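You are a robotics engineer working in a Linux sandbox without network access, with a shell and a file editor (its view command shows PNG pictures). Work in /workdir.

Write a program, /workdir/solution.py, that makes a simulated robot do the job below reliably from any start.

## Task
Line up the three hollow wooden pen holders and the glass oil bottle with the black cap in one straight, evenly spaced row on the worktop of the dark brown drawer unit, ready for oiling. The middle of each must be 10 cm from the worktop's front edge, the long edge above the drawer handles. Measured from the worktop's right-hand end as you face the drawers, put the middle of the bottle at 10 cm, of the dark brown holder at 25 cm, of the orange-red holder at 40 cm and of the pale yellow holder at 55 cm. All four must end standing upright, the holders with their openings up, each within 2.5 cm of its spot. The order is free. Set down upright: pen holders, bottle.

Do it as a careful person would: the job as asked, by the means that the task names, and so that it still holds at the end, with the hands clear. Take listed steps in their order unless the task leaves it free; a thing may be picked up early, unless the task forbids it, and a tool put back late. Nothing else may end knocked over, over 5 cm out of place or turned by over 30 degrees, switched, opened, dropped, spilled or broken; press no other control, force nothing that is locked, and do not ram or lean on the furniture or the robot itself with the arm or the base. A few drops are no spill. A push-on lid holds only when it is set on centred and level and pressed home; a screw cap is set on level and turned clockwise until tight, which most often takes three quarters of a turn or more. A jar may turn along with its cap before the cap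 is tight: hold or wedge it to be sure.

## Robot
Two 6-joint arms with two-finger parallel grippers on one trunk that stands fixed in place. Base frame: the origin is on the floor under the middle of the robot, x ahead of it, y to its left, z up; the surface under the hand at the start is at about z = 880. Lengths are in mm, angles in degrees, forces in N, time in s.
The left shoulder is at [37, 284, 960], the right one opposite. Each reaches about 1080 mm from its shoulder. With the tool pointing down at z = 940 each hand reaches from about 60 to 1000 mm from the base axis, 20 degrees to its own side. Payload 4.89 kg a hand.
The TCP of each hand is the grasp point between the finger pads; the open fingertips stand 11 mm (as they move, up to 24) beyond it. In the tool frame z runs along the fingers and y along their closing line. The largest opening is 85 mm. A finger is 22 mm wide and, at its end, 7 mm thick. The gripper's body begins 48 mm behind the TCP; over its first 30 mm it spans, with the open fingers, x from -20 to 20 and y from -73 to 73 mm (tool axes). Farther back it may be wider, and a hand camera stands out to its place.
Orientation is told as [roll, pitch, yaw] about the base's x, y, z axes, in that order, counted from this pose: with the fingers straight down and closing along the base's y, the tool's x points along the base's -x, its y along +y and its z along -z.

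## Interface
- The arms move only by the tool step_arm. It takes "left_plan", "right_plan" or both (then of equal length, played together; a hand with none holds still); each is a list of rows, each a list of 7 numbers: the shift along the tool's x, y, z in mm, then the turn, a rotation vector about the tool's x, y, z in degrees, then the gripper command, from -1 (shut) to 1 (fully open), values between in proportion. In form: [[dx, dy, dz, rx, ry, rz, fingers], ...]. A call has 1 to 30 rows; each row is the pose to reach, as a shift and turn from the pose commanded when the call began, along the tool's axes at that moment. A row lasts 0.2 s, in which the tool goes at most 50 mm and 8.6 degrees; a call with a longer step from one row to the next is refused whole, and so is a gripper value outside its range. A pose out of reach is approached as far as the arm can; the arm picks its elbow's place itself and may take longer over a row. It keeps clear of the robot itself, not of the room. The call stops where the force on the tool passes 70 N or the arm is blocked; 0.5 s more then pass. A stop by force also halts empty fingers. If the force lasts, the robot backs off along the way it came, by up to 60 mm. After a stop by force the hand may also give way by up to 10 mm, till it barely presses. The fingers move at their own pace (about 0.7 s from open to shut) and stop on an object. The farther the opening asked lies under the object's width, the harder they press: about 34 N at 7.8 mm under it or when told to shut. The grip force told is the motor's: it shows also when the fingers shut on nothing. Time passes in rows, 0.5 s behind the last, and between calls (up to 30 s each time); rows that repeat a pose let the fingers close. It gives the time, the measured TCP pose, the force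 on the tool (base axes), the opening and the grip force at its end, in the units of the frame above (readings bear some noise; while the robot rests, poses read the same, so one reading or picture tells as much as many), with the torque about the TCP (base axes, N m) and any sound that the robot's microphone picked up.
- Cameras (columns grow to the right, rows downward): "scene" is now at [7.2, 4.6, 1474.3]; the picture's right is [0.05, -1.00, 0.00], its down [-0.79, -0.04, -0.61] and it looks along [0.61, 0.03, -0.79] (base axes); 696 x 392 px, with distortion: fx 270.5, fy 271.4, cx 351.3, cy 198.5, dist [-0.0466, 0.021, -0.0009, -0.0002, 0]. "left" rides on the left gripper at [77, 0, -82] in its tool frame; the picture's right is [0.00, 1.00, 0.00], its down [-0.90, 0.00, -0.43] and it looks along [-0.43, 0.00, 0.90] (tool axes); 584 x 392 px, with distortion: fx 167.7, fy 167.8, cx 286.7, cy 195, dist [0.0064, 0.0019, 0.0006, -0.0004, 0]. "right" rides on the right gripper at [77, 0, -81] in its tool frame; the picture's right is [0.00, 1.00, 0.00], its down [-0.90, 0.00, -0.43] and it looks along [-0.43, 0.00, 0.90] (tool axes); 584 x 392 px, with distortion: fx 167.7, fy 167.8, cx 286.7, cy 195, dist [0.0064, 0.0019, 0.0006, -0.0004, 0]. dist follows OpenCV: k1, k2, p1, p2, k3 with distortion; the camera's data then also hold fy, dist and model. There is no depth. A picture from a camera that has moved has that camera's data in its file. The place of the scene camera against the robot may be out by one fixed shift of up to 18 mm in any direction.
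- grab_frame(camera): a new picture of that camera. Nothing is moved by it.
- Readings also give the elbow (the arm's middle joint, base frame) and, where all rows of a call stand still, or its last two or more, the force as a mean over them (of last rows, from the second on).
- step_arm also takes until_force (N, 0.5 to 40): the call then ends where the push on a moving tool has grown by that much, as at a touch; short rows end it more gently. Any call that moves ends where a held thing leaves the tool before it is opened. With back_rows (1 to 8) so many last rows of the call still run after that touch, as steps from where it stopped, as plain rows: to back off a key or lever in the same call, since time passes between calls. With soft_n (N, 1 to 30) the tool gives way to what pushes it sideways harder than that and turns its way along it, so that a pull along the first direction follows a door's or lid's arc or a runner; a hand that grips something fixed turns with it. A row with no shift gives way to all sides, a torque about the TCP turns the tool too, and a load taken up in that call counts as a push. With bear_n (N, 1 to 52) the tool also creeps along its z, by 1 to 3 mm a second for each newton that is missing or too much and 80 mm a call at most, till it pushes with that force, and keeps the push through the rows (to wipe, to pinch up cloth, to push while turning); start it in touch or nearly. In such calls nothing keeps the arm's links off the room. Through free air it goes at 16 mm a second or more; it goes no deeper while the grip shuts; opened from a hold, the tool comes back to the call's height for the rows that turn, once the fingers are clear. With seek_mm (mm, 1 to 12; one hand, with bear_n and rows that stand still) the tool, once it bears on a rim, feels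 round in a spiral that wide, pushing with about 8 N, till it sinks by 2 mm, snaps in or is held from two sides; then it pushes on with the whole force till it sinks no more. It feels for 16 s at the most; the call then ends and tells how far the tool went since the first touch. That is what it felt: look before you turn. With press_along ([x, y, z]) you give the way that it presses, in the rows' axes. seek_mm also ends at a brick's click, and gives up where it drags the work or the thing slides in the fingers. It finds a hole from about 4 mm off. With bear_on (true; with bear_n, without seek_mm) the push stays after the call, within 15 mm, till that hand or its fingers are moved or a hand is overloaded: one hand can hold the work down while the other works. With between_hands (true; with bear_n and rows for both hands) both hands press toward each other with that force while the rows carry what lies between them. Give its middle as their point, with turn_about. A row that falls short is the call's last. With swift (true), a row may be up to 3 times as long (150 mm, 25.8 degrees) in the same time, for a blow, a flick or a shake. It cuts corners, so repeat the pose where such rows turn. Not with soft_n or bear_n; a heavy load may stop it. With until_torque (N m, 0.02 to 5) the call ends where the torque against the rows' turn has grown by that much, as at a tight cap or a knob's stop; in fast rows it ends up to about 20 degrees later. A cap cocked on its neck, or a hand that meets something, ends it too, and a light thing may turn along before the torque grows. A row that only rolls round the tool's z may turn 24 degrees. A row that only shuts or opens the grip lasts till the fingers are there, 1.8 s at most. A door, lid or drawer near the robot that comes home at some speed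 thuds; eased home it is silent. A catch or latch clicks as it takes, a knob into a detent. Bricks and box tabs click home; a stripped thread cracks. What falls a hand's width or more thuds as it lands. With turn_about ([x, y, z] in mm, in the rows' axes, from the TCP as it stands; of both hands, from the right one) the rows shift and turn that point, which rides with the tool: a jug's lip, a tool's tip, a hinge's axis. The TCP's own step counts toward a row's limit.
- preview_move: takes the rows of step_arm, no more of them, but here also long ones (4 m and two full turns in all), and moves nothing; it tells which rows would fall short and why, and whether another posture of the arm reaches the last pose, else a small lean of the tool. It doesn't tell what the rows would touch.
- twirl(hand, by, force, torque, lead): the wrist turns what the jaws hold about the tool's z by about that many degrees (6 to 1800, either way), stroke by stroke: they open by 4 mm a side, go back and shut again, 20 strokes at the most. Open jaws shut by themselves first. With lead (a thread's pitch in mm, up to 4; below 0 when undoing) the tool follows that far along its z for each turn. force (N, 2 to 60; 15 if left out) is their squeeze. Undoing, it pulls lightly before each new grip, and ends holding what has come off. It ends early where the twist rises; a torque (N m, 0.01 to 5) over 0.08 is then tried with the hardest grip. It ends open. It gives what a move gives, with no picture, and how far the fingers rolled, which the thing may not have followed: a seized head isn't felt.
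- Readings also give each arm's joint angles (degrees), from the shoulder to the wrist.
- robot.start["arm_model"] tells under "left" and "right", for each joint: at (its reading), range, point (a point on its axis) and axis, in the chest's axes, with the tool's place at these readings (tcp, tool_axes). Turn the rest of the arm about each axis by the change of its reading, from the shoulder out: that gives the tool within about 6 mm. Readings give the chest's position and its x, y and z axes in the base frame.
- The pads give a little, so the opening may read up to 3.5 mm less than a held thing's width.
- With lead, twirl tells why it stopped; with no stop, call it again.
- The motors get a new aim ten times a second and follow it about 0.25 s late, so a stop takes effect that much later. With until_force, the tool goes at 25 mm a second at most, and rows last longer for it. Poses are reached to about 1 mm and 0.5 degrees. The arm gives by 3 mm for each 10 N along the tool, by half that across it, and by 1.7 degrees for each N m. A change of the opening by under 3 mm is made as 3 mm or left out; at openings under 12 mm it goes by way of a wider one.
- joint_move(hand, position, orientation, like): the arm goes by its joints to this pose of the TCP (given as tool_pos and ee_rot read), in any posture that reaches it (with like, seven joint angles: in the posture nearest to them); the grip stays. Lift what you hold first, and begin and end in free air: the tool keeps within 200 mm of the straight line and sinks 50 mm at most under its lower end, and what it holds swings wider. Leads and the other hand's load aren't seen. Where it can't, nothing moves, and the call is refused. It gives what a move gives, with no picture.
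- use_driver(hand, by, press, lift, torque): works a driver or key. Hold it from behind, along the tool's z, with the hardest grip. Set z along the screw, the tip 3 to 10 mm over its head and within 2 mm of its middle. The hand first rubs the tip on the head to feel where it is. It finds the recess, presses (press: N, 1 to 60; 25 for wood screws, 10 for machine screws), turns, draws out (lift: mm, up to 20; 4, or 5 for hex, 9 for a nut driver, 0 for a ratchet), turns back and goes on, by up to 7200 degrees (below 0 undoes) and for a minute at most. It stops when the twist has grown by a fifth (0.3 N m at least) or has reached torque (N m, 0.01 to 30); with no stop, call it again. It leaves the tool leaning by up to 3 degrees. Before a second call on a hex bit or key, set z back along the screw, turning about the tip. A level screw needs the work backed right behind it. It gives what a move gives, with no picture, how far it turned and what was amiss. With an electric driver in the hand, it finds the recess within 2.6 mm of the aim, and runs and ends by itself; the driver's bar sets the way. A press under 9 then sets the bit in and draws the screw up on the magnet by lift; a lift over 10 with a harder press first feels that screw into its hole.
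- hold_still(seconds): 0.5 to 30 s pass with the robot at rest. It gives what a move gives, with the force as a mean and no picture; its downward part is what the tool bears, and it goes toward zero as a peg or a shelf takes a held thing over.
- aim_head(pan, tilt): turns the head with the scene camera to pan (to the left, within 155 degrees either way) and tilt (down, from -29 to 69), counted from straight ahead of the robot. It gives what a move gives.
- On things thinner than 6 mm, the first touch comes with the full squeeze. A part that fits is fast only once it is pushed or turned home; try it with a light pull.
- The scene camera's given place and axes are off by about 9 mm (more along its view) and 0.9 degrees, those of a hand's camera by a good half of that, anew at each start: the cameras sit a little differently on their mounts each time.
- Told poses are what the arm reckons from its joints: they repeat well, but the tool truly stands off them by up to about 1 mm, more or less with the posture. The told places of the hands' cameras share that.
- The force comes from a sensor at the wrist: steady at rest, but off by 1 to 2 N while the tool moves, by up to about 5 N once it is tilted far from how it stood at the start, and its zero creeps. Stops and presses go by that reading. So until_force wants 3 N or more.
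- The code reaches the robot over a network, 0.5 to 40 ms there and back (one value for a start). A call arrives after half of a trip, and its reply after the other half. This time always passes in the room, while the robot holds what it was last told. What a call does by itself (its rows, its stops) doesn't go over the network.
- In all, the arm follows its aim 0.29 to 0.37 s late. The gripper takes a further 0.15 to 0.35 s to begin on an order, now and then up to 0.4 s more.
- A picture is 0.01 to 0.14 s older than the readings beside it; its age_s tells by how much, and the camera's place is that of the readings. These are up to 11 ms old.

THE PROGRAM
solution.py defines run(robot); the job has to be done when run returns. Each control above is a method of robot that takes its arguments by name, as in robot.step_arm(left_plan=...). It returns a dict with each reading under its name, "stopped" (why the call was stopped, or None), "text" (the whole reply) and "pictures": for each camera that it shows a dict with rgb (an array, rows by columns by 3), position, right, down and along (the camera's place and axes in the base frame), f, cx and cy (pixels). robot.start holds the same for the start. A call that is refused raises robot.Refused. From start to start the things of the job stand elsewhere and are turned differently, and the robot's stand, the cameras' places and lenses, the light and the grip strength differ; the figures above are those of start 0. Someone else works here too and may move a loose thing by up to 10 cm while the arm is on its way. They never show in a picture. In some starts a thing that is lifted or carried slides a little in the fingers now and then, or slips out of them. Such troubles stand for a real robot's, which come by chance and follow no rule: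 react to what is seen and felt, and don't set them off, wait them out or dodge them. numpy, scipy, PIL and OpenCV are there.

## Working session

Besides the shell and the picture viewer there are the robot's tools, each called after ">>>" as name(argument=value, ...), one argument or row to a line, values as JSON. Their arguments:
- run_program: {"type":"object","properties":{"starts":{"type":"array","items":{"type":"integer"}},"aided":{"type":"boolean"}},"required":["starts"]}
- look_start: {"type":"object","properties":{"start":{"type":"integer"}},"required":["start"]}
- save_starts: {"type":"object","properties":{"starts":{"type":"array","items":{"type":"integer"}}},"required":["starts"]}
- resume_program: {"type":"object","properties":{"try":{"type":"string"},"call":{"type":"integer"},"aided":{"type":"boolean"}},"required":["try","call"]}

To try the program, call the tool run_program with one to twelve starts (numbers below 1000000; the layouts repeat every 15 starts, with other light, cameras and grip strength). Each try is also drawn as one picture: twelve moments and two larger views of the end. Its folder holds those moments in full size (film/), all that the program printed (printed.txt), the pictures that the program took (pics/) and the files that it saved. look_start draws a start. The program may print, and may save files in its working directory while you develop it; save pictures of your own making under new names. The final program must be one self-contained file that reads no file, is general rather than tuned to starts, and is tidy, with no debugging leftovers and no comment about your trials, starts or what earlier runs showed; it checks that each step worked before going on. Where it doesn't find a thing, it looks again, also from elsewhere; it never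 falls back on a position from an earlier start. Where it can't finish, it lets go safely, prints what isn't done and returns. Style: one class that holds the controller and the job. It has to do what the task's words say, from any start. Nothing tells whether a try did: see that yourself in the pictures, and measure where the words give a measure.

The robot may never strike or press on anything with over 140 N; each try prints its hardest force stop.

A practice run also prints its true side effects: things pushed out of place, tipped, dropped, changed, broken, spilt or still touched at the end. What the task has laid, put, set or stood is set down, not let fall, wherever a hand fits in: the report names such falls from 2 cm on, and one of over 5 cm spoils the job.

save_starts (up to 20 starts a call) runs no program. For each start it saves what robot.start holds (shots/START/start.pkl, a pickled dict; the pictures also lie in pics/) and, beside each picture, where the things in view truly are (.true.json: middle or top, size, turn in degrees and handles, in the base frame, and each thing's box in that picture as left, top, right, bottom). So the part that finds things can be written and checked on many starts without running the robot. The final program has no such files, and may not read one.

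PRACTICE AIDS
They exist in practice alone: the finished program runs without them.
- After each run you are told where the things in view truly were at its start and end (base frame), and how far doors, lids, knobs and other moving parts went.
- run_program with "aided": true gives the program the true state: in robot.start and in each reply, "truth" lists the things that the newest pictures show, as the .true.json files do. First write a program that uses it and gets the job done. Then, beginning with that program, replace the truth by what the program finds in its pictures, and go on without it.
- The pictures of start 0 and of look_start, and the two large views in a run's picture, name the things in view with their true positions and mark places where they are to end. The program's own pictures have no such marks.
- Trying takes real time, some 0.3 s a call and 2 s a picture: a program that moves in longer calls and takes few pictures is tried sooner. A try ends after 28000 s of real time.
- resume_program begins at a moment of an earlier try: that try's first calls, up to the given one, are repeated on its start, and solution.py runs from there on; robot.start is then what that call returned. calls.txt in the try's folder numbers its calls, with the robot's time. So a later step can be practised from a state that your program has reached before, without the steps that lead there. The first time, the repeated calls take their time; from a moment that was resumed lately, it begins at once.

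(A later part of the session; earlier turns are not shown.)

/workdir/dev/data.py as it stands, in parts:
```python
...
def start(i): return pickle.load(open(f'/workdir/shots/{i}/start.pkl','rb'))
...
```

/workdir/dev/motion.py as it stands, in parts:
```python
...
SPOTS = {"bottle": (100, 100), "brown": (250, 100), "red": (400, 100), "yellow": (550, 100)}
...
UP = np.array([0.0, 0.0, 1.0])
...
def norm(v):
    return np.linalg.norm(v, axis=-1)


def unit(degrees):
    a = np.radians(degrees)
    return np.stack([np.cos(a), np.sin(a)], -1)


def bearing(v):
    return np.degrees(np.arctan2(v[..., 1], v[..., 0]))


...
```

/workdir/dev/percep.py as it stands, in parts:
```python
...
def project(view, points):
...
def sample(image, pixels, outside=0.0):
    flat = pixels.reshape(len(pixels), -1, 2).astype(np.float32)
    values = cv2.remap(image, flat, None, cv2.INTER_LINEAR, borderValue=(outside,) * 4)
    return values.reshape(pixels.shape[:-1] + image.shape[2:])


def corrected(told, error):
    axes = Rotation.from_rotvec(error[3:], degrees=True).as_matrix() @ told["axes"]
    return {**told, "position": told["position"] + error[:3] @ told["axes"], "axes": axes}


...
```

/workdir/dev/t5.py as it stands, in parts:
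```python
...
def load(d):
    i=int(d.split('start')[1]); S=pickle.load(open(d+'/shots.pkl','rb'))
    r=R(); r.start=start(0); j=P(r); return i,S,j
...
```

View /workdir/dev/a.png

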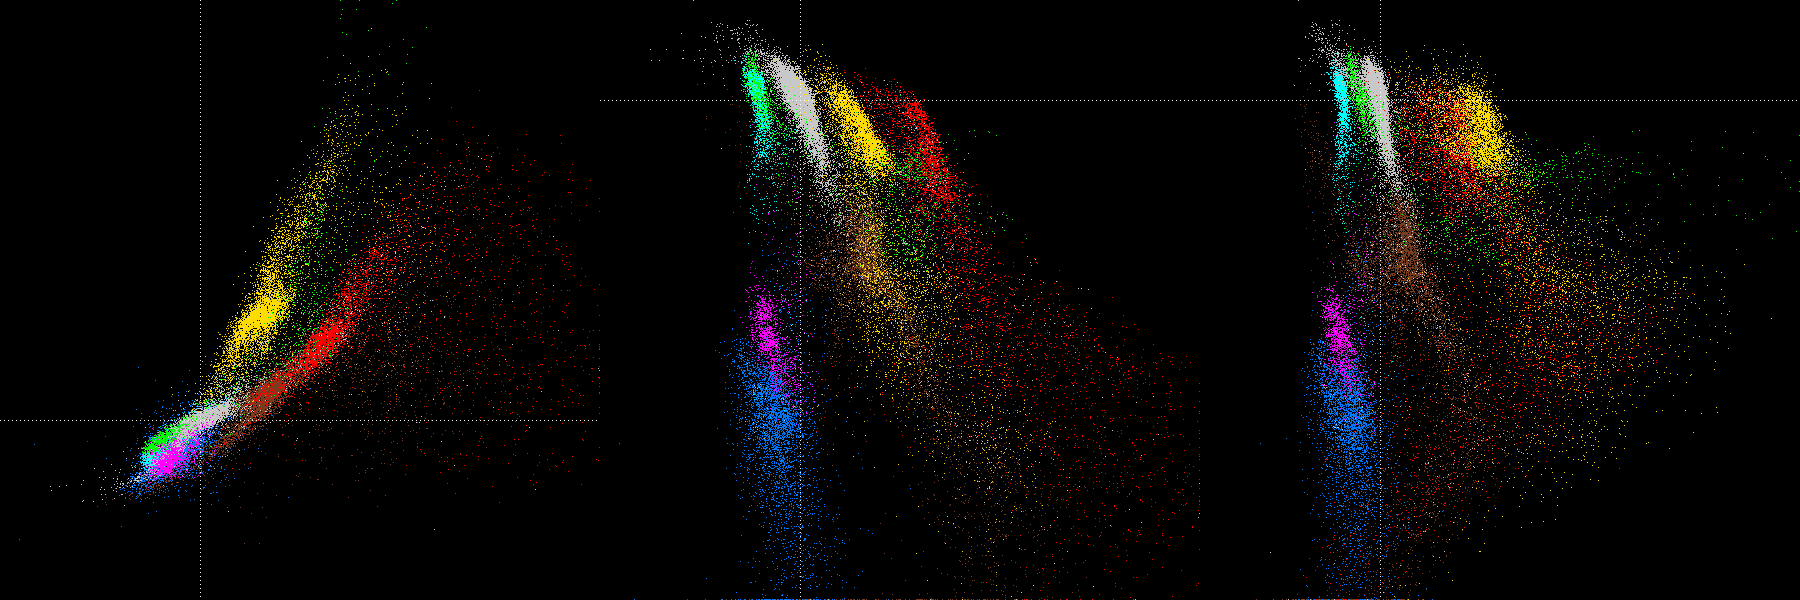

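View /workdir/dev/b.png

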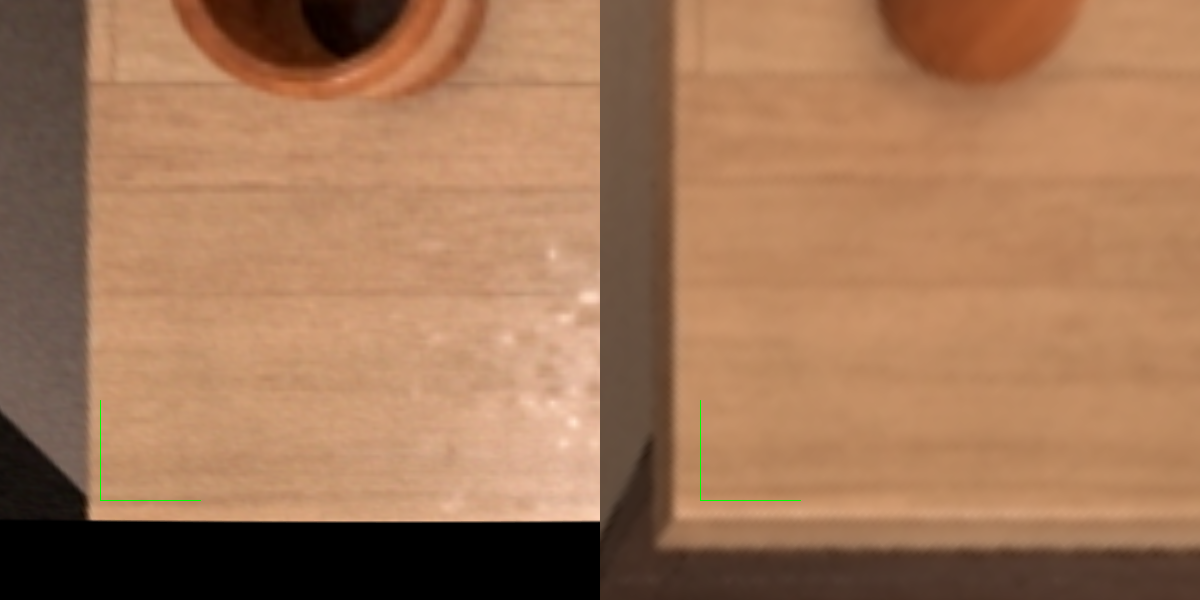

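```bash
cd /workdir/dev; cat > detect.py <<'E'
from percep import *

HOLDERS = ("brown", "red", "yellow")
# red/green and green/blue at the worktop's brightness, their gain in shade, darkest, brightest
COLOURS = {
    "brown": (0.05, -0.02, 0.16, 0.12, -2.6, -0.65),
    "red": (0.25, 0.18, 0.25, 0.22, -2.2, 0.1),
    "yellow": (0.12, 0.28, 0.14, 0.30, -2.0, 0.1),
    "black": (-0.08, -0.13, 0.02, 0.02, -4.0, -0.95),
    "worktop": (0.0, 0.0, 0.14, 0.08, -0.5, 0.4),
    "wall": (-0.10, -0.13, 0.0, 0.0, -0.6, 0.6),
}


def disc(radius):
    return cv2.getStructuringElement(cv2.MORPH_ELLIPSE, (2 * round(radius) + 1,) * 2).astype(np.float32)


class D(P):
    def colour_maps(self, view, plan):
        pixels = project(view, np.insert(plan, 2, self.top, -1))
        seen = sample(view["free"], pixels) > 0.9
        if seen.sum() < 200:
            return None
        red, green, blue = np.moveaxis(view["log"] - np.median(sample(view["log"], pixels)[seen], 0), -1, 0)
        width = 0.05 * (1 + np.maximum(-red, 0))
        fits = []
        for rg, gb, rg_gain, gb_gain, darkest, brightest in COLOURS.values():
            level = np.clip(red, darkest, brightest)
            fits.append(((red - green - rg + rg_gain * level) ** 2 + (green - blue - gb + gb_gain * level) ** 2) / width**2
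                        + ((red - level) / 0.12) ** 2)
        odds = np.exp((np.min(fits, 0) - fits) / 2)
        return dict(zip(COLOURS, odds / odds.sum(0) * view["free"]))

    def outline_fit(self, view, name, xy):
        away = view["position"][:2] - xy
        turns = np.arange(-180, 180, 9.0)
        if name == "bottle":
            radius, rings, low, high = 14.3, [(14.3, 160.5, False), (14.3, 144, True)], 146, 159
        else:
            radius, rings, low, high = 38, [(32, 102, None), (40, 97, False), (40.5, 3, True)], 15, 80
        graze = np.degrees(np.arccos(min(radius / norm(away), 1)))
        points, tangents = [], []
        for r, z, near in rings:
            angles = bearing(away) + (turns if near is None else turns[(abs(turns) < graze) == near])
            points.append(np.insert(r * unit(angles), 2, z, -1))
            tangents.append(np.insert(unit(angles + 90), 2, 0, -1))
        if graze > 30:
            for side in (-1, 1):
                points.append(np.c_[np.tile(radius * unit(bearing(away) + side * graze), (6, 1)), np.linspace(low, high, 6)])
                tangents.append(np.tile(UP, (6, 1)))
        points = np.vstack(points) + np.r_[xy, self.top]
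        normals = (project(view, points + np.vstack(tangents)) - project(view, points))[:, ::-1] * [1, -1]
        normals *= 1.1 / norm(normals)[:, None]
        shifts = np.stack(np.meshgrid(*[np.arange(-14, 14.1, 1)] * 2, [0]), -1).reshape(-1, 3)
        pixels = project(view, points + shifts[:, None])
        free = sample(view["free"], pixels) > 0.9
        edge = np.tanh(norm(sample(view["log"], pixels + normals) - sample(view["log"], pixels - normals)) / (0.9 if name == "bottle" else 0.4))
        score = np.where(free, edge, 0.3).mean(1)
        best = score.argmax()
        weights = np.maximum(score - 0.96 * score[best], 0) * (norm(shifts - shifts[best]) < 5)
        return xy + weights @ shifts[:, :2] / weights.sum(), edge[best][free[best]].sum() / max(free[best].sum(), 1), free[best].mean()

    def detect(self, told):
        view = corrected(told, self.errors[told["camera"]])
        cell = 5
        plan = self.corner + np.stack(np.meshgrid(np.arange(0, self.size[0], cell), np.arange(0, self.size[1], cell)), -1) @ self.axes
        maps = self.colour_maps(view, plan)
        if maps is None:
            return {}
        self.maps = maps
        maps["bare"] = maps["worktop"] + maps["wall"]

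        def share(image, radius, heights):
            layers = np.mean([sample(image, project(view, np.insert(plan, 2, self.top + z, -1))) for z in heights], 0)
            kernel = disc(radius / cell)
            return cv2.filter2D(layers, -1, kernel / kernel.sum())

        body = share(np.dstack([maps[k] for k in (*HOLDERS, "bare")]), 35, (10, 40, 70, 98))
        scores = {name: body[..., k] - body[..., 3] for k, name in enumerate(HOLDERS)}
        cap = share(maps["black"], 10, (149, 157))
        around = share(maps["black"] + maps["brown"] + 1 - view["free"], 32, (153,))
        oil = share(maps["red"] + maps["yellow"] + maps["wall"], 20, (10, 40))
        scores["bottle"] = cap * np.clip(2.0 - 2 * around, 0, 1) * np.clip(0.4 + oil, 0, 1)
        found = {}
        for name, score in scores.items():
            at = np.unravel_index(score.argmax(), score.shape)
            near = (score > score[at] - 0.03) & (norm(plan - plan[at]) < 30)
            xy = plan[near].mean(0)
            if score[at] > 0.15:
                fit, edge, seen = self.outline_fit(view, name, xy)
                found[name] = dict(xy=fit, coarse=xy, score=score[at], edge=edge, seen=seen, dist=norm(view["position"] - np.r_[fit, self.top + 100]))
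        return found
E
cat > t7.py <<'E'
from detect import *; from data import *
import glob,time,sys
np.set_printoptions(suppress=True,linewidth=200)
class R: pass
CAL=pickle.load(open('cal.pkl','rb')); rows=[]
t=time.time()
for d,c in CAL.items():
    r=R(); r.start=start(0); j=D(r); j.corner,j.axes,j.top,j.size,j.slab,j.errors=c
    for k,s in enumerate(pickle.load(open(d+'/shots.pkl','rb'))):
        if s['tag']=='first' or s['tag'].split()[0] in('held','carried'): continue
        j.now=s['state']; f=j.detect(j.view(s['cam'],s['pic']))
        for n in SPOTS:
            T=np.array(s['truth'][n]['centre'][:2])
            rows.append(dict(d=d,k=k,cam=s['cam'],tag=s['tag'],name=n,T=T,**f.get(n,{})))
pickle.dump(rows,open('rows.pkl','wb')); print(len(rows)/4,(time.time()-t)/len(rows)*4)
E
cat > t8.py <<'E'
import pickle,numpy as np,cv2
rows=pickle.load(open('rows.pkl','rb')); np.set_printoptions(suppress=True,linewidth=200)
nm=np.linalg.norm
ims=[]
for n in ('brown','red','yellow','bottle'):
    for grp in ('scene','high','hover','down','placed','calib'):
        if grp=='scene': R=[r for r in rows if r['name']==n and r['cam']=='scene' and r['tag'] in('survey','final')]
        elif grp=='calib': R=[r for r in rows if r['name']==n and r['tag']=='calib' and r.get('score',0)>.5 and r['seen']>.8]
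        else: R=[r for r in rows if r['name']==n and r['cam']!='scene' and r['tag']==grp+' '+n]
        F=[r for r in R if 'xy' in r]; q=lambda f:np.percentile([f(r) for r in F],[0,50,100]).round(2)
        print(f'{n:7}{grp:7}',len(F),'/',len(R),'err',q(lambda r:nm(r['xy']-r['T'])).round(1),'coarse',q(lambda r:nm(r['coarse']-r['T'])).round(),'score',q(lambda r:r['score']),'edge',q(lambda r:r['edge']),'seen',q(lambda r:r['seen']))
    im=np.zeros((400,400,3),np.uint8)
    for r in rows:
        if r['name']==n and 'xy' in r:
            e=nm(r['xy']-r['T']); c=(0,255,0) if e<5 else (0,255,255) if e<12 else (255,120,0) if e<30 else (0,0,255)
            cv2.circle(im,(int(r['score']*390),int(399-r['edge']*390)),3 if r['seen']>.7 else 1,c,1)
    for g in range(0,400,39): im[399-g,::6]=90; im[::6,g]=90
    cv2.putText(im,n,(5,15),0,.5,(255,255,255)); ims.append(im)
cv2.imwrite('a.png',np.hstack(ims))
E
python3 t7.py && python3 t8.py
```

```text
257.0 0.18047344545446017
brown  scene   18 / 18 err [ 2.8  6.8 10.5] coarse [ 4.  9. 14.] score [0.66 0.71 0.8 ] edge [0.93 0.96 0.99] seen [1. 1. 1.]
brown  high    9 / 9 err [ 0.7  3.2 10. ] coarse [14. 17. 23.] score [0.61 0.69 0.79] edge [0.63 0.81 0.84] seen [1. 1. 1.]
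brown  hover   9 / 9 err [ 0.9  3.4 11.1] coarse [ 2. 19. 23.] score [0.6  0.72 0.86] edge [0.57 0.75 0.81] seen [0.82 0.88 1.  ]
brown  down    9 / 9 err [ 0.6  2.8 55.3] coarse [ 2.  6. 50.] score [0.26 0.64 0.75] edge [0.47 0.65 0.77] seen [0.4  0.73 0.79]
brown  placed  9 / 9 err [ 0.8  2.3 11.2] coarse [ 9. 18. 23.] score [0.6  0.66 0.83] edge [0.62 0.72 0.82] seen [0.82 0.85 1.  ]
brown  calib   42 / 42 err [0.5 2.7 8.6] coarse [ 3.  8. 21.] score [0.52 0.68 0.8 ] edge [0.77 0.92 0.97] seen [0.97 1.   1.  ]
red    scene   18 / 18 err [ 2.2  7.8 11. ] coarse [ 1.  7. 12.] score [0.78 0.82 0.88] edge [0.86 0.88 0.9 ] seen [1. 1. 1.]
red    high    10 / 10 err [0.2 1.4 2.6] coarse [ 2.  9. 16.] score [0.6  0.67 0.75] edge [0.65 0.77 0.81] seen [1. 1. 1.]
red    hover   10 / 10 err [0.4 1.2 3.2] coarse [ 2. 13. 18.] score [0.57 0.63 0.69] edge [0.58 0.68 0.71] seen [0.84 0.84 0.98]
red    down    9 / 9 err [0.6 1.7 3. ] coarse [ 3.  5. 17.] score [0.27 0.46 0.63] edge [0.52 0.63 0.65] seen [0.73 0.76 0.78]
red    placed  9 / 9 err [0.4 1.  2.1] coarse [ 6. 10. 15.] score [0.45 0.56 0.62] edge [0.6  0.69 0.74] seen [0.84 0.85 0.87]
red    calib   31 / 31 err [0.4 1.5 3.3] coarse [ 1.  3. 13.] score [0.6  0.73 0.91] edge [0.73 0.8  0.85] seen [0.95 1.   1.  ]
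yellow scene   18 / 18 err [1.4 5.5 8.3] coarse [2. 5. 9.] score [0.88 0.93 0.95] edge [0.75 0.8  0.83] seen [1. 1. 1.]
yellow high    11 / 11 err [0.5 2.3 4.4] coarse [ 5.  7. 15.] score [0.82 0.87 0.94] edge [0.55 0.6  0.65] seen [0.97 1.   1.  ]
yellow hover   10 / 10 err [0.7 1.9 3.6] coarse [ 2.  6. 14.] score [0.77 0.83 0.89] edge [0.49 0.55 0.57] seen [0.83 0.84 1.  ]
yellow down    9 / 9 err [1.6 2.2 3.6] coarse [4. 5. 8.] score [0.65 0.71 0.78] edge [0.47 0.53 0.56] seen [0.73 0.75 0.78]
yellow placed  9 / 9 err [0.5 1.6 3.1] coarse [ 3. 10. 16.] score [0.72 0.75 0.8 ] edge [0.49 0.54 0.58] seen [0.83 0.86 0.88]
yellow calib   49 / 49 err [0.2 1.3 2.9] coarse [ 0.  4. 15.] score [0.75 0.92 0.97] edge [0.52 0.75 0.82] seen [0.82 1.   1.  ]
bottle scene   18 / 18 err [ 1.2  8.3 13. ] coarse [ 1.  8. 12.] score [0.83 0.96 0.99] edge [0.87 0.92 0.96] seen [1. 1. 1.]
bottle high    9 / 9 err [0.4 1.  3. ] coarse [0. 2. 4.] score [0.98 1.   1.  ] edge [0.61 0.76 0.85] seen [1. 1. 1.]
bottle hover   9 / 9 err [0.2 1.1 2.8] coarse [0. 2. 5.] score [0.97 1.   1.  ] edge [0.63 0.78 0.85] seen [1. 1. 1.]
bottle down    9 / 9 err [1.4 2.2 4.9] coarse [ 2.  6. 13.] score [0.85 0.98 1.  ] edge [0.65 0.76 0.81] seen [1. 1. 1.]
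bottle placed  9 / 9 err [  0.2   1.  164.4] coarse [  1.   4. 152.] score [0.94 0.99 1.  ] edge [0.65 0.82 1.  ] seen [0.04 1.   1.  ]
bottle calib   42 / 42 err [  0.2   1.9 495.6] coarse [  0.   4. 480.] score [0.72 0.97 1.  ] edge [0.17 0.8  0.92] seen [0.87 1.   1.  ]
```

View /workdir/dev/a.png

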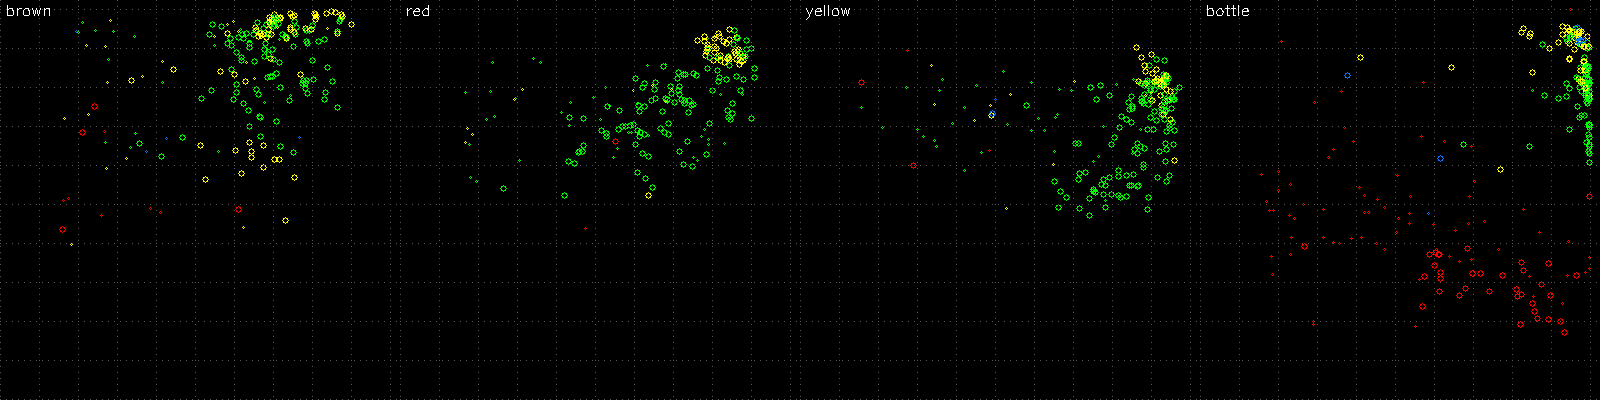

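```bash
cd /workdir; ls; ls dev runs; cat dev/motion.py
```

```text
dev
pics
runs
shots
solution.py
start0
dev:
a.png
b.png
base.py
cal.pkl
cam.py
data.py
detect.py
ev.py
m0.png
m1.png
m2.png
m2.py
mont.py
motion.py
percep.py
prof.py
rows.pkl
t1.py
t2.py
t3.py
t4.py
t5.py
t6.py
t7.py
t8.py

runs:
002_start0
003_start0
006_start0
006_start1
006_start10
006_start11
006_start2
006_start3
006_start4
006_start5
006_start6
006_start7
006_start8
006_start9
import pickle
import cv2
import numpy as np
from scipy.sparse.csgraph import dijkstra
from scipy.spatial.transform import Rotation

SPOTS = {"bottle": (100, 100), "brown": (250, 100), "red": (400, 100), "yellow": (550, 100)}
SIZES = {"bottle": (30, 161), "brown": (41, 102), "red": (41, 102), "yellow": (41, 102)}
CAP_HEIGHT = 153
SIDES = {"left": 1, "right": -1}
UPPER_ARM, FOREARM, ARM_OFFSET, WRIST, TOOL = 425, 392, 134, 100, 242
DOWN = np.diag([-1.0, 1.0, -1.0])
UP = np.array([0.0, 0.0, 1.0])
TRAVEL_HEIGHT, HOVER, CARRY_HEIGHT = 220, 55, 16
OPENING = {"bottle": 70, "brown": 44, "red": 44, "yellow": 44}


def norm(v):
    return np.linalg.norm(v, axis=-1)


def unit(degrees):
    a = np.radians(degrees)
    return np.stack([np.cos(a), np.sin(a)], -1)


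def bearing(v):
    return np.degrees(np.arctan2(v[..., 1], v[..., 0]))


def tool_axes(poses):
    angles = np.reshape(poses[..., 3:] * [1, -1], (-1, 2))
    turn = Rotation.from_euler("ZY", angles, degrees=True).as_matrix()
    return np.reshape(turn @ DOWN, poses.shape[:-1] + (3, 3))


def raised(pose, by):
    return pose + [0, 0, by, 0, 0]


def spread(keys, step, turn=6.0):
    keys = np.array(keys, float)
    d = np.diff(keys, axis=0)
    at = np.r_[0, np.cumsum(np.maximum(norm(d[:, :3]) / step, norm(d[:, 3:]) / turn) + 1e-6)]
    s = np.linspace(0, at[-1], int(np.ceil(at[-1])) + 1)[1:]
    return np.stack([np.interp(s, at, k) for k in keys.T], -1)


class LineUp:
    def __init__(self, robot):
        self.robot = robot
        self.now = robot.start
        chest = np.array(robot.start["chest position"])
        self.base = {h: chest + robot.start["arm_model"][h]["point"][0] for h in SIDES}
        self.opening = {h: 85.0 for h in SIDES}
        self.top, self.size = 880.0, np.array([1000.0, 580.0])
        self.corner = self.axes = None
        self.things = {}
        self.shots = []
        self.truth = {}

    # ---- arm model
    def pose(self, hand):
        R = Rotation.from_euler("xyz", self.now[hand + "_ee_rot"], degrees=True).as_matrix() @ DOWN
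        p = np.array(self.now[hand + "_tool_pos"], float)
        heading = bearing(R[:, 1]) - 90
        joints = self.now[hand + "_joint angles"]
        near = SIDES[hand] * (joints[6] - joints[0])
        heading = near + (heading - near + 180) % 360 - 180
        tilt = np.degrees(np.arctan2(R[:2, 2] @ unit(heading), -R[2, 2]))
        return np.r_[p, heading, tilt]

    def posture(self, hand, poses, opening):
        side, base = SIDES[hand], self.base[hand]
        R = tool_axes(poses)
        tcp, z = poses[..., :3], R[..., 2]
        wrist = tcp - TOOL * z
        rel = wrist - base
        swing = np.radians(bearing(rel)) + side * np.arcsin(np.minimum(ARM_OFFSET / norm(rel[..., :2]), 1))
        out = np.stack([np.cos(swing), np.sin(swing), 0 * swing], -1)
        across = np.cross(UP, out)
        link = np.cross(z, across)
        square = norm(link)
        link /= square[..., None]
        inward = -side * ARM_OFFSET * across
        end = wrist - WRIST * link - inward
        r, h = np.sum((end - base) * out, -1), end[..., 2] - base[2]
        bend = np.arccos(np.clip((r * r + h * h - UPPER_ARM**2 - FOREARM**2) / (2 * UPPER_ARM * FOREARM), -1, 1))
        lean = np.arctan2(r, h) - np.arctan2(FOREARM * np.sin(bend), UPPER_ARM + FOREARM * np.cos(bend))
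        elbow = base + UPPER_ARM * (np.sin(lean)[..., None] * out + np.cos(lean)[..., None] * UP)
        roll = np.arctan2(np.sum(link * R[..., 1], -1), -np.sum(link * R[..., 0], -1))
        ok = (bend > np.radians(18)) & (bend < np.radians(150)) & (abs(roll) < np.radians(165)) & (square > 0.6)
        balls = [(base + inward + t * (elbow - base), 65) for t in np.linspace(0, 1, 7)]
        balls += [(elbow + t * (end - elbow), 65 if t in (0, 1) else 52) for t in np.linspace(0, 1, 8)]
        balls += [(elbow + inward / 2, 70), (elbow + 1.2 * inward, 70), (end + inward / 2, 55), (end + inward, 62),
                  (wrist, 62), (wrist + 60 * z, 50)]
        parts = [(0, 0, -135, 46), (0, 0, -95, 42), (0, 0, -68, 26), (77, 0, -92, 33), (45, 0, -120, 28)]
        half, tip = opening / 2, 24 - 13 * (opening / 85) ** 2
        for s in (-1, 1):
            parts += [(0, s * (half + 3), tip - 8, 12), (0, s * (half + 5), tip - 22, 13), (0, s * (half + 9), tip - 38, 16),
                      (0, s * (half + 15), tip - 56, 19), (0, s * (half / 2 + 33), -68, 21), (0, s * 35, -85, 22)]
        balls += [(tcp + R @ np.array(part[:3], float), part[3]) for part in parts]
        return ok, np.stack([c for c, _ in balls], -2), np.array([r for _, r in balls], float)

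    def clearance(self, hand, poses, opening, but=None):
        ok, centres, radii = self.posture(hand, poses, opening)
        local = (centres[..., :2] - self.corner) @ self.axes.T
        height = centres[..., 2] - self.top
        outside = norm(np.maximum(np.maximum(-local, local - self.size), 0))
        gap = np.minimum(self.size[1] - local[..., 1], np.hypot(outside, np.maximum(height, 0)))
        for name, xy in self.things.items():
            if name != but:
                radius, tall = SIZES[name]
                gap = np.minimum(gap, np.hypot(np.maximum(norm(centres[..., :2] - xy) - radius, 0), np.maximum(height - tall, 0)))
        return np.where(ok, (gap - radii).min(-1), -np.inf)

    def aloft(self, hand, poses, height=TRAVEL_HEIGHT):
        poses = np.array(poses, float)
        poses[..., 2] = np.maximum(poses[..., 2], self.top + height)
        inward = -unit(bearing(poses[..., :2] - self.base[hand][:2]))
        for _ in range(12):
            far = ~self.posture(hand, raised(poses, 15), 85)[0]
            if not far.any():
                break
            poses[..., :2] += 15 * inward * far[..., None]
        return poses

    # ---- moving
    def follow(self, hand, poses, **options):
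        poses = list(poses)
        while poses:
            part, poses = np.array(poses[:24]), poses[24:]
            p = np.array(self.now[hand + "_tool_pos"])
            R = Rotation.from_euler("xyz", self.now[hand + "_ee_rot"], degrees=True).as_matrix() @ DOWN
            turns = Rotation.from_matrix(R.T @ tool_axes(part)).as_rotvec(degrees=True)
            rows = np.c_[(part[:, :3] - p) @ R, turns, np.full(len(part), self.opening[hand] / 42.5 - 1)]
            self.now = self.robot.step_arm(**{hand + "_plan": rows.tolist()}, **options)
            self.note(self.now, hand, part[-1])
            if self.now["stopped"] or norm(self.pose(hand)[:3] - part[-1, :3]) > 12:
                return False
        return True

    def move(self, hand, keys, step=40, **options):
        poses = spread([self.pose(hand), *keys], step)
        return self.follow(hand, [*poses, poses[-1]], **options)

    def grip(self, hand, opening):
        self.opening[hand] = opening
        self.follow(hand, [self.pose(hand)])
        return self.now[hand + "_grip_width"]

    def travel(self, hand, target):
        here = self.pose(hand)
        a, b = self.aloft(hand, here), self.aloft(hand, target)
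        ways = [[a, b, target]]
        for heading in (a[3], b[3], (a[3] + b[3]) / 2):
            middle = (a[:2] + b[:2]) / 2 - self.base[hand][:2]
            via = np.r_[self.base[hand][:2] + 560 * unit(bearing(middle) - 10 * SIDES[hand]), self.top + 260, heading, 0]
            ways.append([a, via, b, target])
        gaps = [min(self.clearance(hand, spread([here, *way], 20), self.opening[hand]).min(), 15) for way in ways]
        print("  travel", hand, target.round(), np.round(gaps))
        return self.move(hand, ways[int(np.argmax(gaps))])

    def park(self, hand):
        target = np.r_[self.base[hand][:2] + [290, 0], 1250, 0, 0]
        if norm(self.pose(hand) - target) > 15:
            self.move(hand, [target]) if self.corner is None else self.travel(hand, target)

    # ---- planning
    def spot(self, name):
        return self.corner + np.array(SPOTS[name]) @ self.axes

    def grasp_pose(self, name, xy, heading, tilt, wall):
        heading, tilt, wall = np.broadcast_arrays(heading, tilt, wall)
        if name == "bottle":
            back, aside, z = 6 * np.sin(np.radians(tilt)), 0 * tilt, CAP_HEIGHT + 6 * np.cos(np.radians(tilt))
        else:
            back, aside, z = 5 * np.clip(tilt / 15, -1, 1), wall * (34 - abs(tilt) / 25), SIZES[name][1] - 8 + abs(tilt) / 9
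        at = xy - back[..., None] * unit(heading) + aside[..., None] * unit(heading + 90)
        return np.concatenate([at, np.stack([self.top + z, heading, tilt], -1)], -1)

    def route(self, hand, name, start, goal):
        grid = np.stack(np.meshgrid(np.arange(70, self.size[0] - 60, 35), np.arange(70, self.size[1] - 60, 35)), -1)
        nodes = np.vstack([start, goal, self.corner + grid.reshape(-1, 2) @ self.axes])
        far = norm(nodes - self.base[hand][:2])
        nodes = nodes[far <= max(far[0], far[1], 820)]
        a, d = nodes[:, None], nodes[None] - nodes[:, None]
        length = norm(d) + 1e-6
        cost = length + 25
        for other, xy in self.things.items():
            if other != name:
                t = np.clip(np.sum((xy - a) * d, -1) / length**2, 0, 1)
                touch = SIZES[name][0] + SIZES[other][0]
                gap = norm(a + t[..., None] * d - xy) - touch
                least = np.full(gap.shape, 12.0)
                least[0] = min(12, norm(start - xy) - touch - 0.5)
                least[:, 1] = np.minimum(least[:, 1], 8)
                wish = 70 if other == "bottle" else 45
                cost += np.where(gap < least, np.inf, length * 3 * np.clip(1 - gap / wish, 0, 1) ** 2)
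        total, before = dijkstra(cost, indices=0, return_predecessors=True)
        if not np.isfinite(total[1]):
            return None
        path = [1]
        while path[-1]:
            path.append(before[path[-1]])
        return nodes[path[::-1]]

    def carry_poses(self, name, route, pick, drop, tilt, wall, step=18):
        at = np.r_[0, np.cumsum(norm(np.diff(route, axis=0)) + 1e-6)]
        s = np.linspace(0, 1, int(max(at[-1] / step, abs(drop - pick) / 4)) + 2)
        xy = np.stack([np.interp(s * at[-1], at, k) for k in route.T], -1)
        return raised(self.grasp_pose(name, xy, pick + s * (drop - pick), tilt, wall), CARRY_HEIGHT)

    def plan(self, hand, name, goal):
        start = self.things[name]
        route = self.route(hand, name, start, goal)
        if route is None:
            return None
        turn, tilt, wall = np.meshgrid(np.arange(-150, 151, 15.0), [0, 10, 20, 30, 40, 45, -15, -30, -45.0],
                                       [1] if name == "bottle" else [1, -1], indexing="ij")
        headings, costs = [], []
        for xy in (start, goal):
            heading = bearing(xy - self.base[hand][:2]) + turn
            pose = self.grasp_pose(name, xy, heading, tilt, wall)
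            hover = raised(pose, HOVER)
            high = self.aloft(hand, hover)
            gap = self.clearance(hand, np.array([pose, hover, (hover + high) / 2, high]), OPENING[name], but=name).min(0)
            headings.append(heading)
            costs.append(np.where(gap > 6, 3 * np.clip(40 - gap, 0, 40) + abs(turn) / 8 + norm(high[..., :2] - pose[..., :2]) / 4, np.inf))
        here = self.pose(hand)
        cost = (costs[0][:, None] + costs[1][None] + abs(headings[0][:, None] - headings[1][None]) / 8
                + abs(tilt) * np.where(tilt < 0, 1.2, 0.7) + abs(headings[0][:, None] - here[3]) / 20)
        best = None
        for index in np.argsort(cost, axis=None)[:150]:
            i, j, k, m = np.unravel_index(index, cost.shape)
            if not np.isfinite(cost[i, j, k, m]) or (best and cost[i, j, k, m] >= best["cost"]):
                break
            hold = dict(pick=headings[0][i, k, m], drop=headings[1][j, k, m], tilt=tilt[i, k, m], wall=wall[i, k, m])
            gap = self.clearance(hand, self.carry_poses(name, route, **hold), 30, but=name).min()
            total = cost[i, j, k, m] + 2 * max(30 - gap, 0)
            if gap > 6 and (best is None or total < best["cost"]):
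                best = dict(cost=total, hand=hand, name=name, goal=goal, route=route, hold=hold)
        if best:
            best["cost"] += (norm(np.diff(route, axis=0)).sum() - norm(goal - start)) / 5
        return best

    # ---- development aids
    def note(self, reply, hand=None, aim=None):
        for t in reply.get("truth", []):
            for key, name in dict(walnut="brown", cherry="red", maple="yellow", bottle="bottle", worktop="top").items():
                if key in t["name"]:
                    old = self.truth.get(name)
                    self.truth[name] = t
                    if name != "top" and old and (norm(np.subtract(old["centre"], t["centre"])) > 1.5 or abs(old["tilt"] - t["tilt"]) > 1):
                        print("      truth", name, old["centre"], "->", t["centre"], "tilt", t["tilt"])
        if hand:
            n = self.now
            print("    t", n["t"], hand, aim.round(), "err", (self.pose(hand) - aim).round(1), "F", n[hand + "_ft_force"], "w", n[hand + "_grip_width"], n["stopped"] or "",
                  [l for l in n["text"].split("\n") if "sound" in l or "short" in l] or "")

    def look(self, camera, tag):
        reply = self.robot.grab_frame(camera=camera)
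        self.note(reply)
        self.shots.append(dict(cam=camera, tag=tag, pic=reply["pictures"][camera], truth=dict(self.truth), opening=dict(self.opening),
                               state={k: v for k, v in self.now.items() if k not in ("pictures", "text", "arm_model")}))
        for name in SPOTS:
            if name in self.truth:
                self.things[name] = np.array(self.truth[name]["centre"][:2])

    def transfer(self, plan):
        hand, name, hold = plan["hand"], plan["name"], plan["hold"]
        print("PLAN", hand, name, round(plan["cost"]), {k: round(float(v)) for k, v in hold.items()}, plan["route"].round().tolist())
        self.park("left" if hand == "right" else "right")
        start = self.things[name]
        pose = self.grasp_pose(name, start, hold["pick"], hold["tilt"], hold["wall"])
        self.opening[hand] = OPENING[name]
        self.travel(hand, self.aloft(hand, raised(pose, HOVER)))
        self.look(hand, "high " + name)
        if norm(self.things[name] - start) > 5:
            return
        self.move(hand, [raised(pose, HOVER)], 25)
        self.look(hand, "hover " + name)
        if norm(self.things[name] - start) > 5:
            return
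        self.move(hand, [pose], 5, until_force=5)
        self.look(hand, "down " + name)
        if norm(self.things[name] - start) < 5:
            self.grip(hand, 0)
            self.move(hand, [raised(pose, CARRY_HEIGHT)], 6)
            self.look(hand, "held " + name)
            poses = self.carry_poses(name, plan["route"], **hold)
            for k in range(1, len(poses), 8):
                if not self.follow(hand, poses[k:k + 8]):
                    self.look(hand, "lost " + name)
                    break
            self.look(hand, "carried " + name)
            self.move(hand, [raised(self.pose(hand), -CARRY_HEIGHT - 8)], 2, until_force=3.5)
            self.grip(hand, OPENING[name])
        self.move(hand, [raised(self.pose(hand), HOVER)], 15)
        self.look(hand, "placed " + name)
        self.look("scene", "placed " + name)

    def run(self):
        self.note(self.now)
        for hand in SIDES:
            self.park(hand)
        self.look("scene", "first")
        top = self.truth["top"]
        self.axes = np.array([unit(45.0), unit(-45.0)])
        self.corner = np.array(top["top"][:2]) - self.size / 2 @ self.axes
        head = np.array(top["top"]) - self.shots[0]["pic"]["position"]
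        self.now = self.robot.aim_head(pan=float(bearing(head)), tilt=45.0)
        self.look("scene", "survey")
        for hand in SIDES:
            for u, v, z, turn, tilt in ((200, 230, 300, -80, 0), (330, 230, 300, 80, 0), (330, 260, 250, 0, 30)):
                xy = self.corner + np.array([u, v]) @ self.axes
                self.travel(hand, self.aloft(hand, np.r_[xy, self.top + z, bearing(xy - self.base[hand][:2]) + turn, tilt]))
                self.look(hand, "calib")
            self.park(hand)
        for _ in range(12):
            todo = [n for n in SPOTS if norm(self.things[n] - self.spot(n)) > 10]
            if not todo:
                break
            plans = [p for p in (self.plan(h, n, self.spot(n)) for n in todo for h in SIDES) if p]
            print("plans", [(p["name"], p["hand"], round(p["cost"])) for p in plans])
            if not plans:
                break
            self.transfer(min(plans, key=lambda p: p["cost"]))
        for hand in SIDES:
            self.park(hand)
        self.look("scene", "final")
        print("RESULT", {n: (self.things[n] - self.spot(n)).round().tolist() for n in SPOTS})


def run(robot):
    job = LineUp(robot)
    try:
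        job.run()
    finally:
        pickle.dump(job.shots, open("shots.pkl", "wb"))
```

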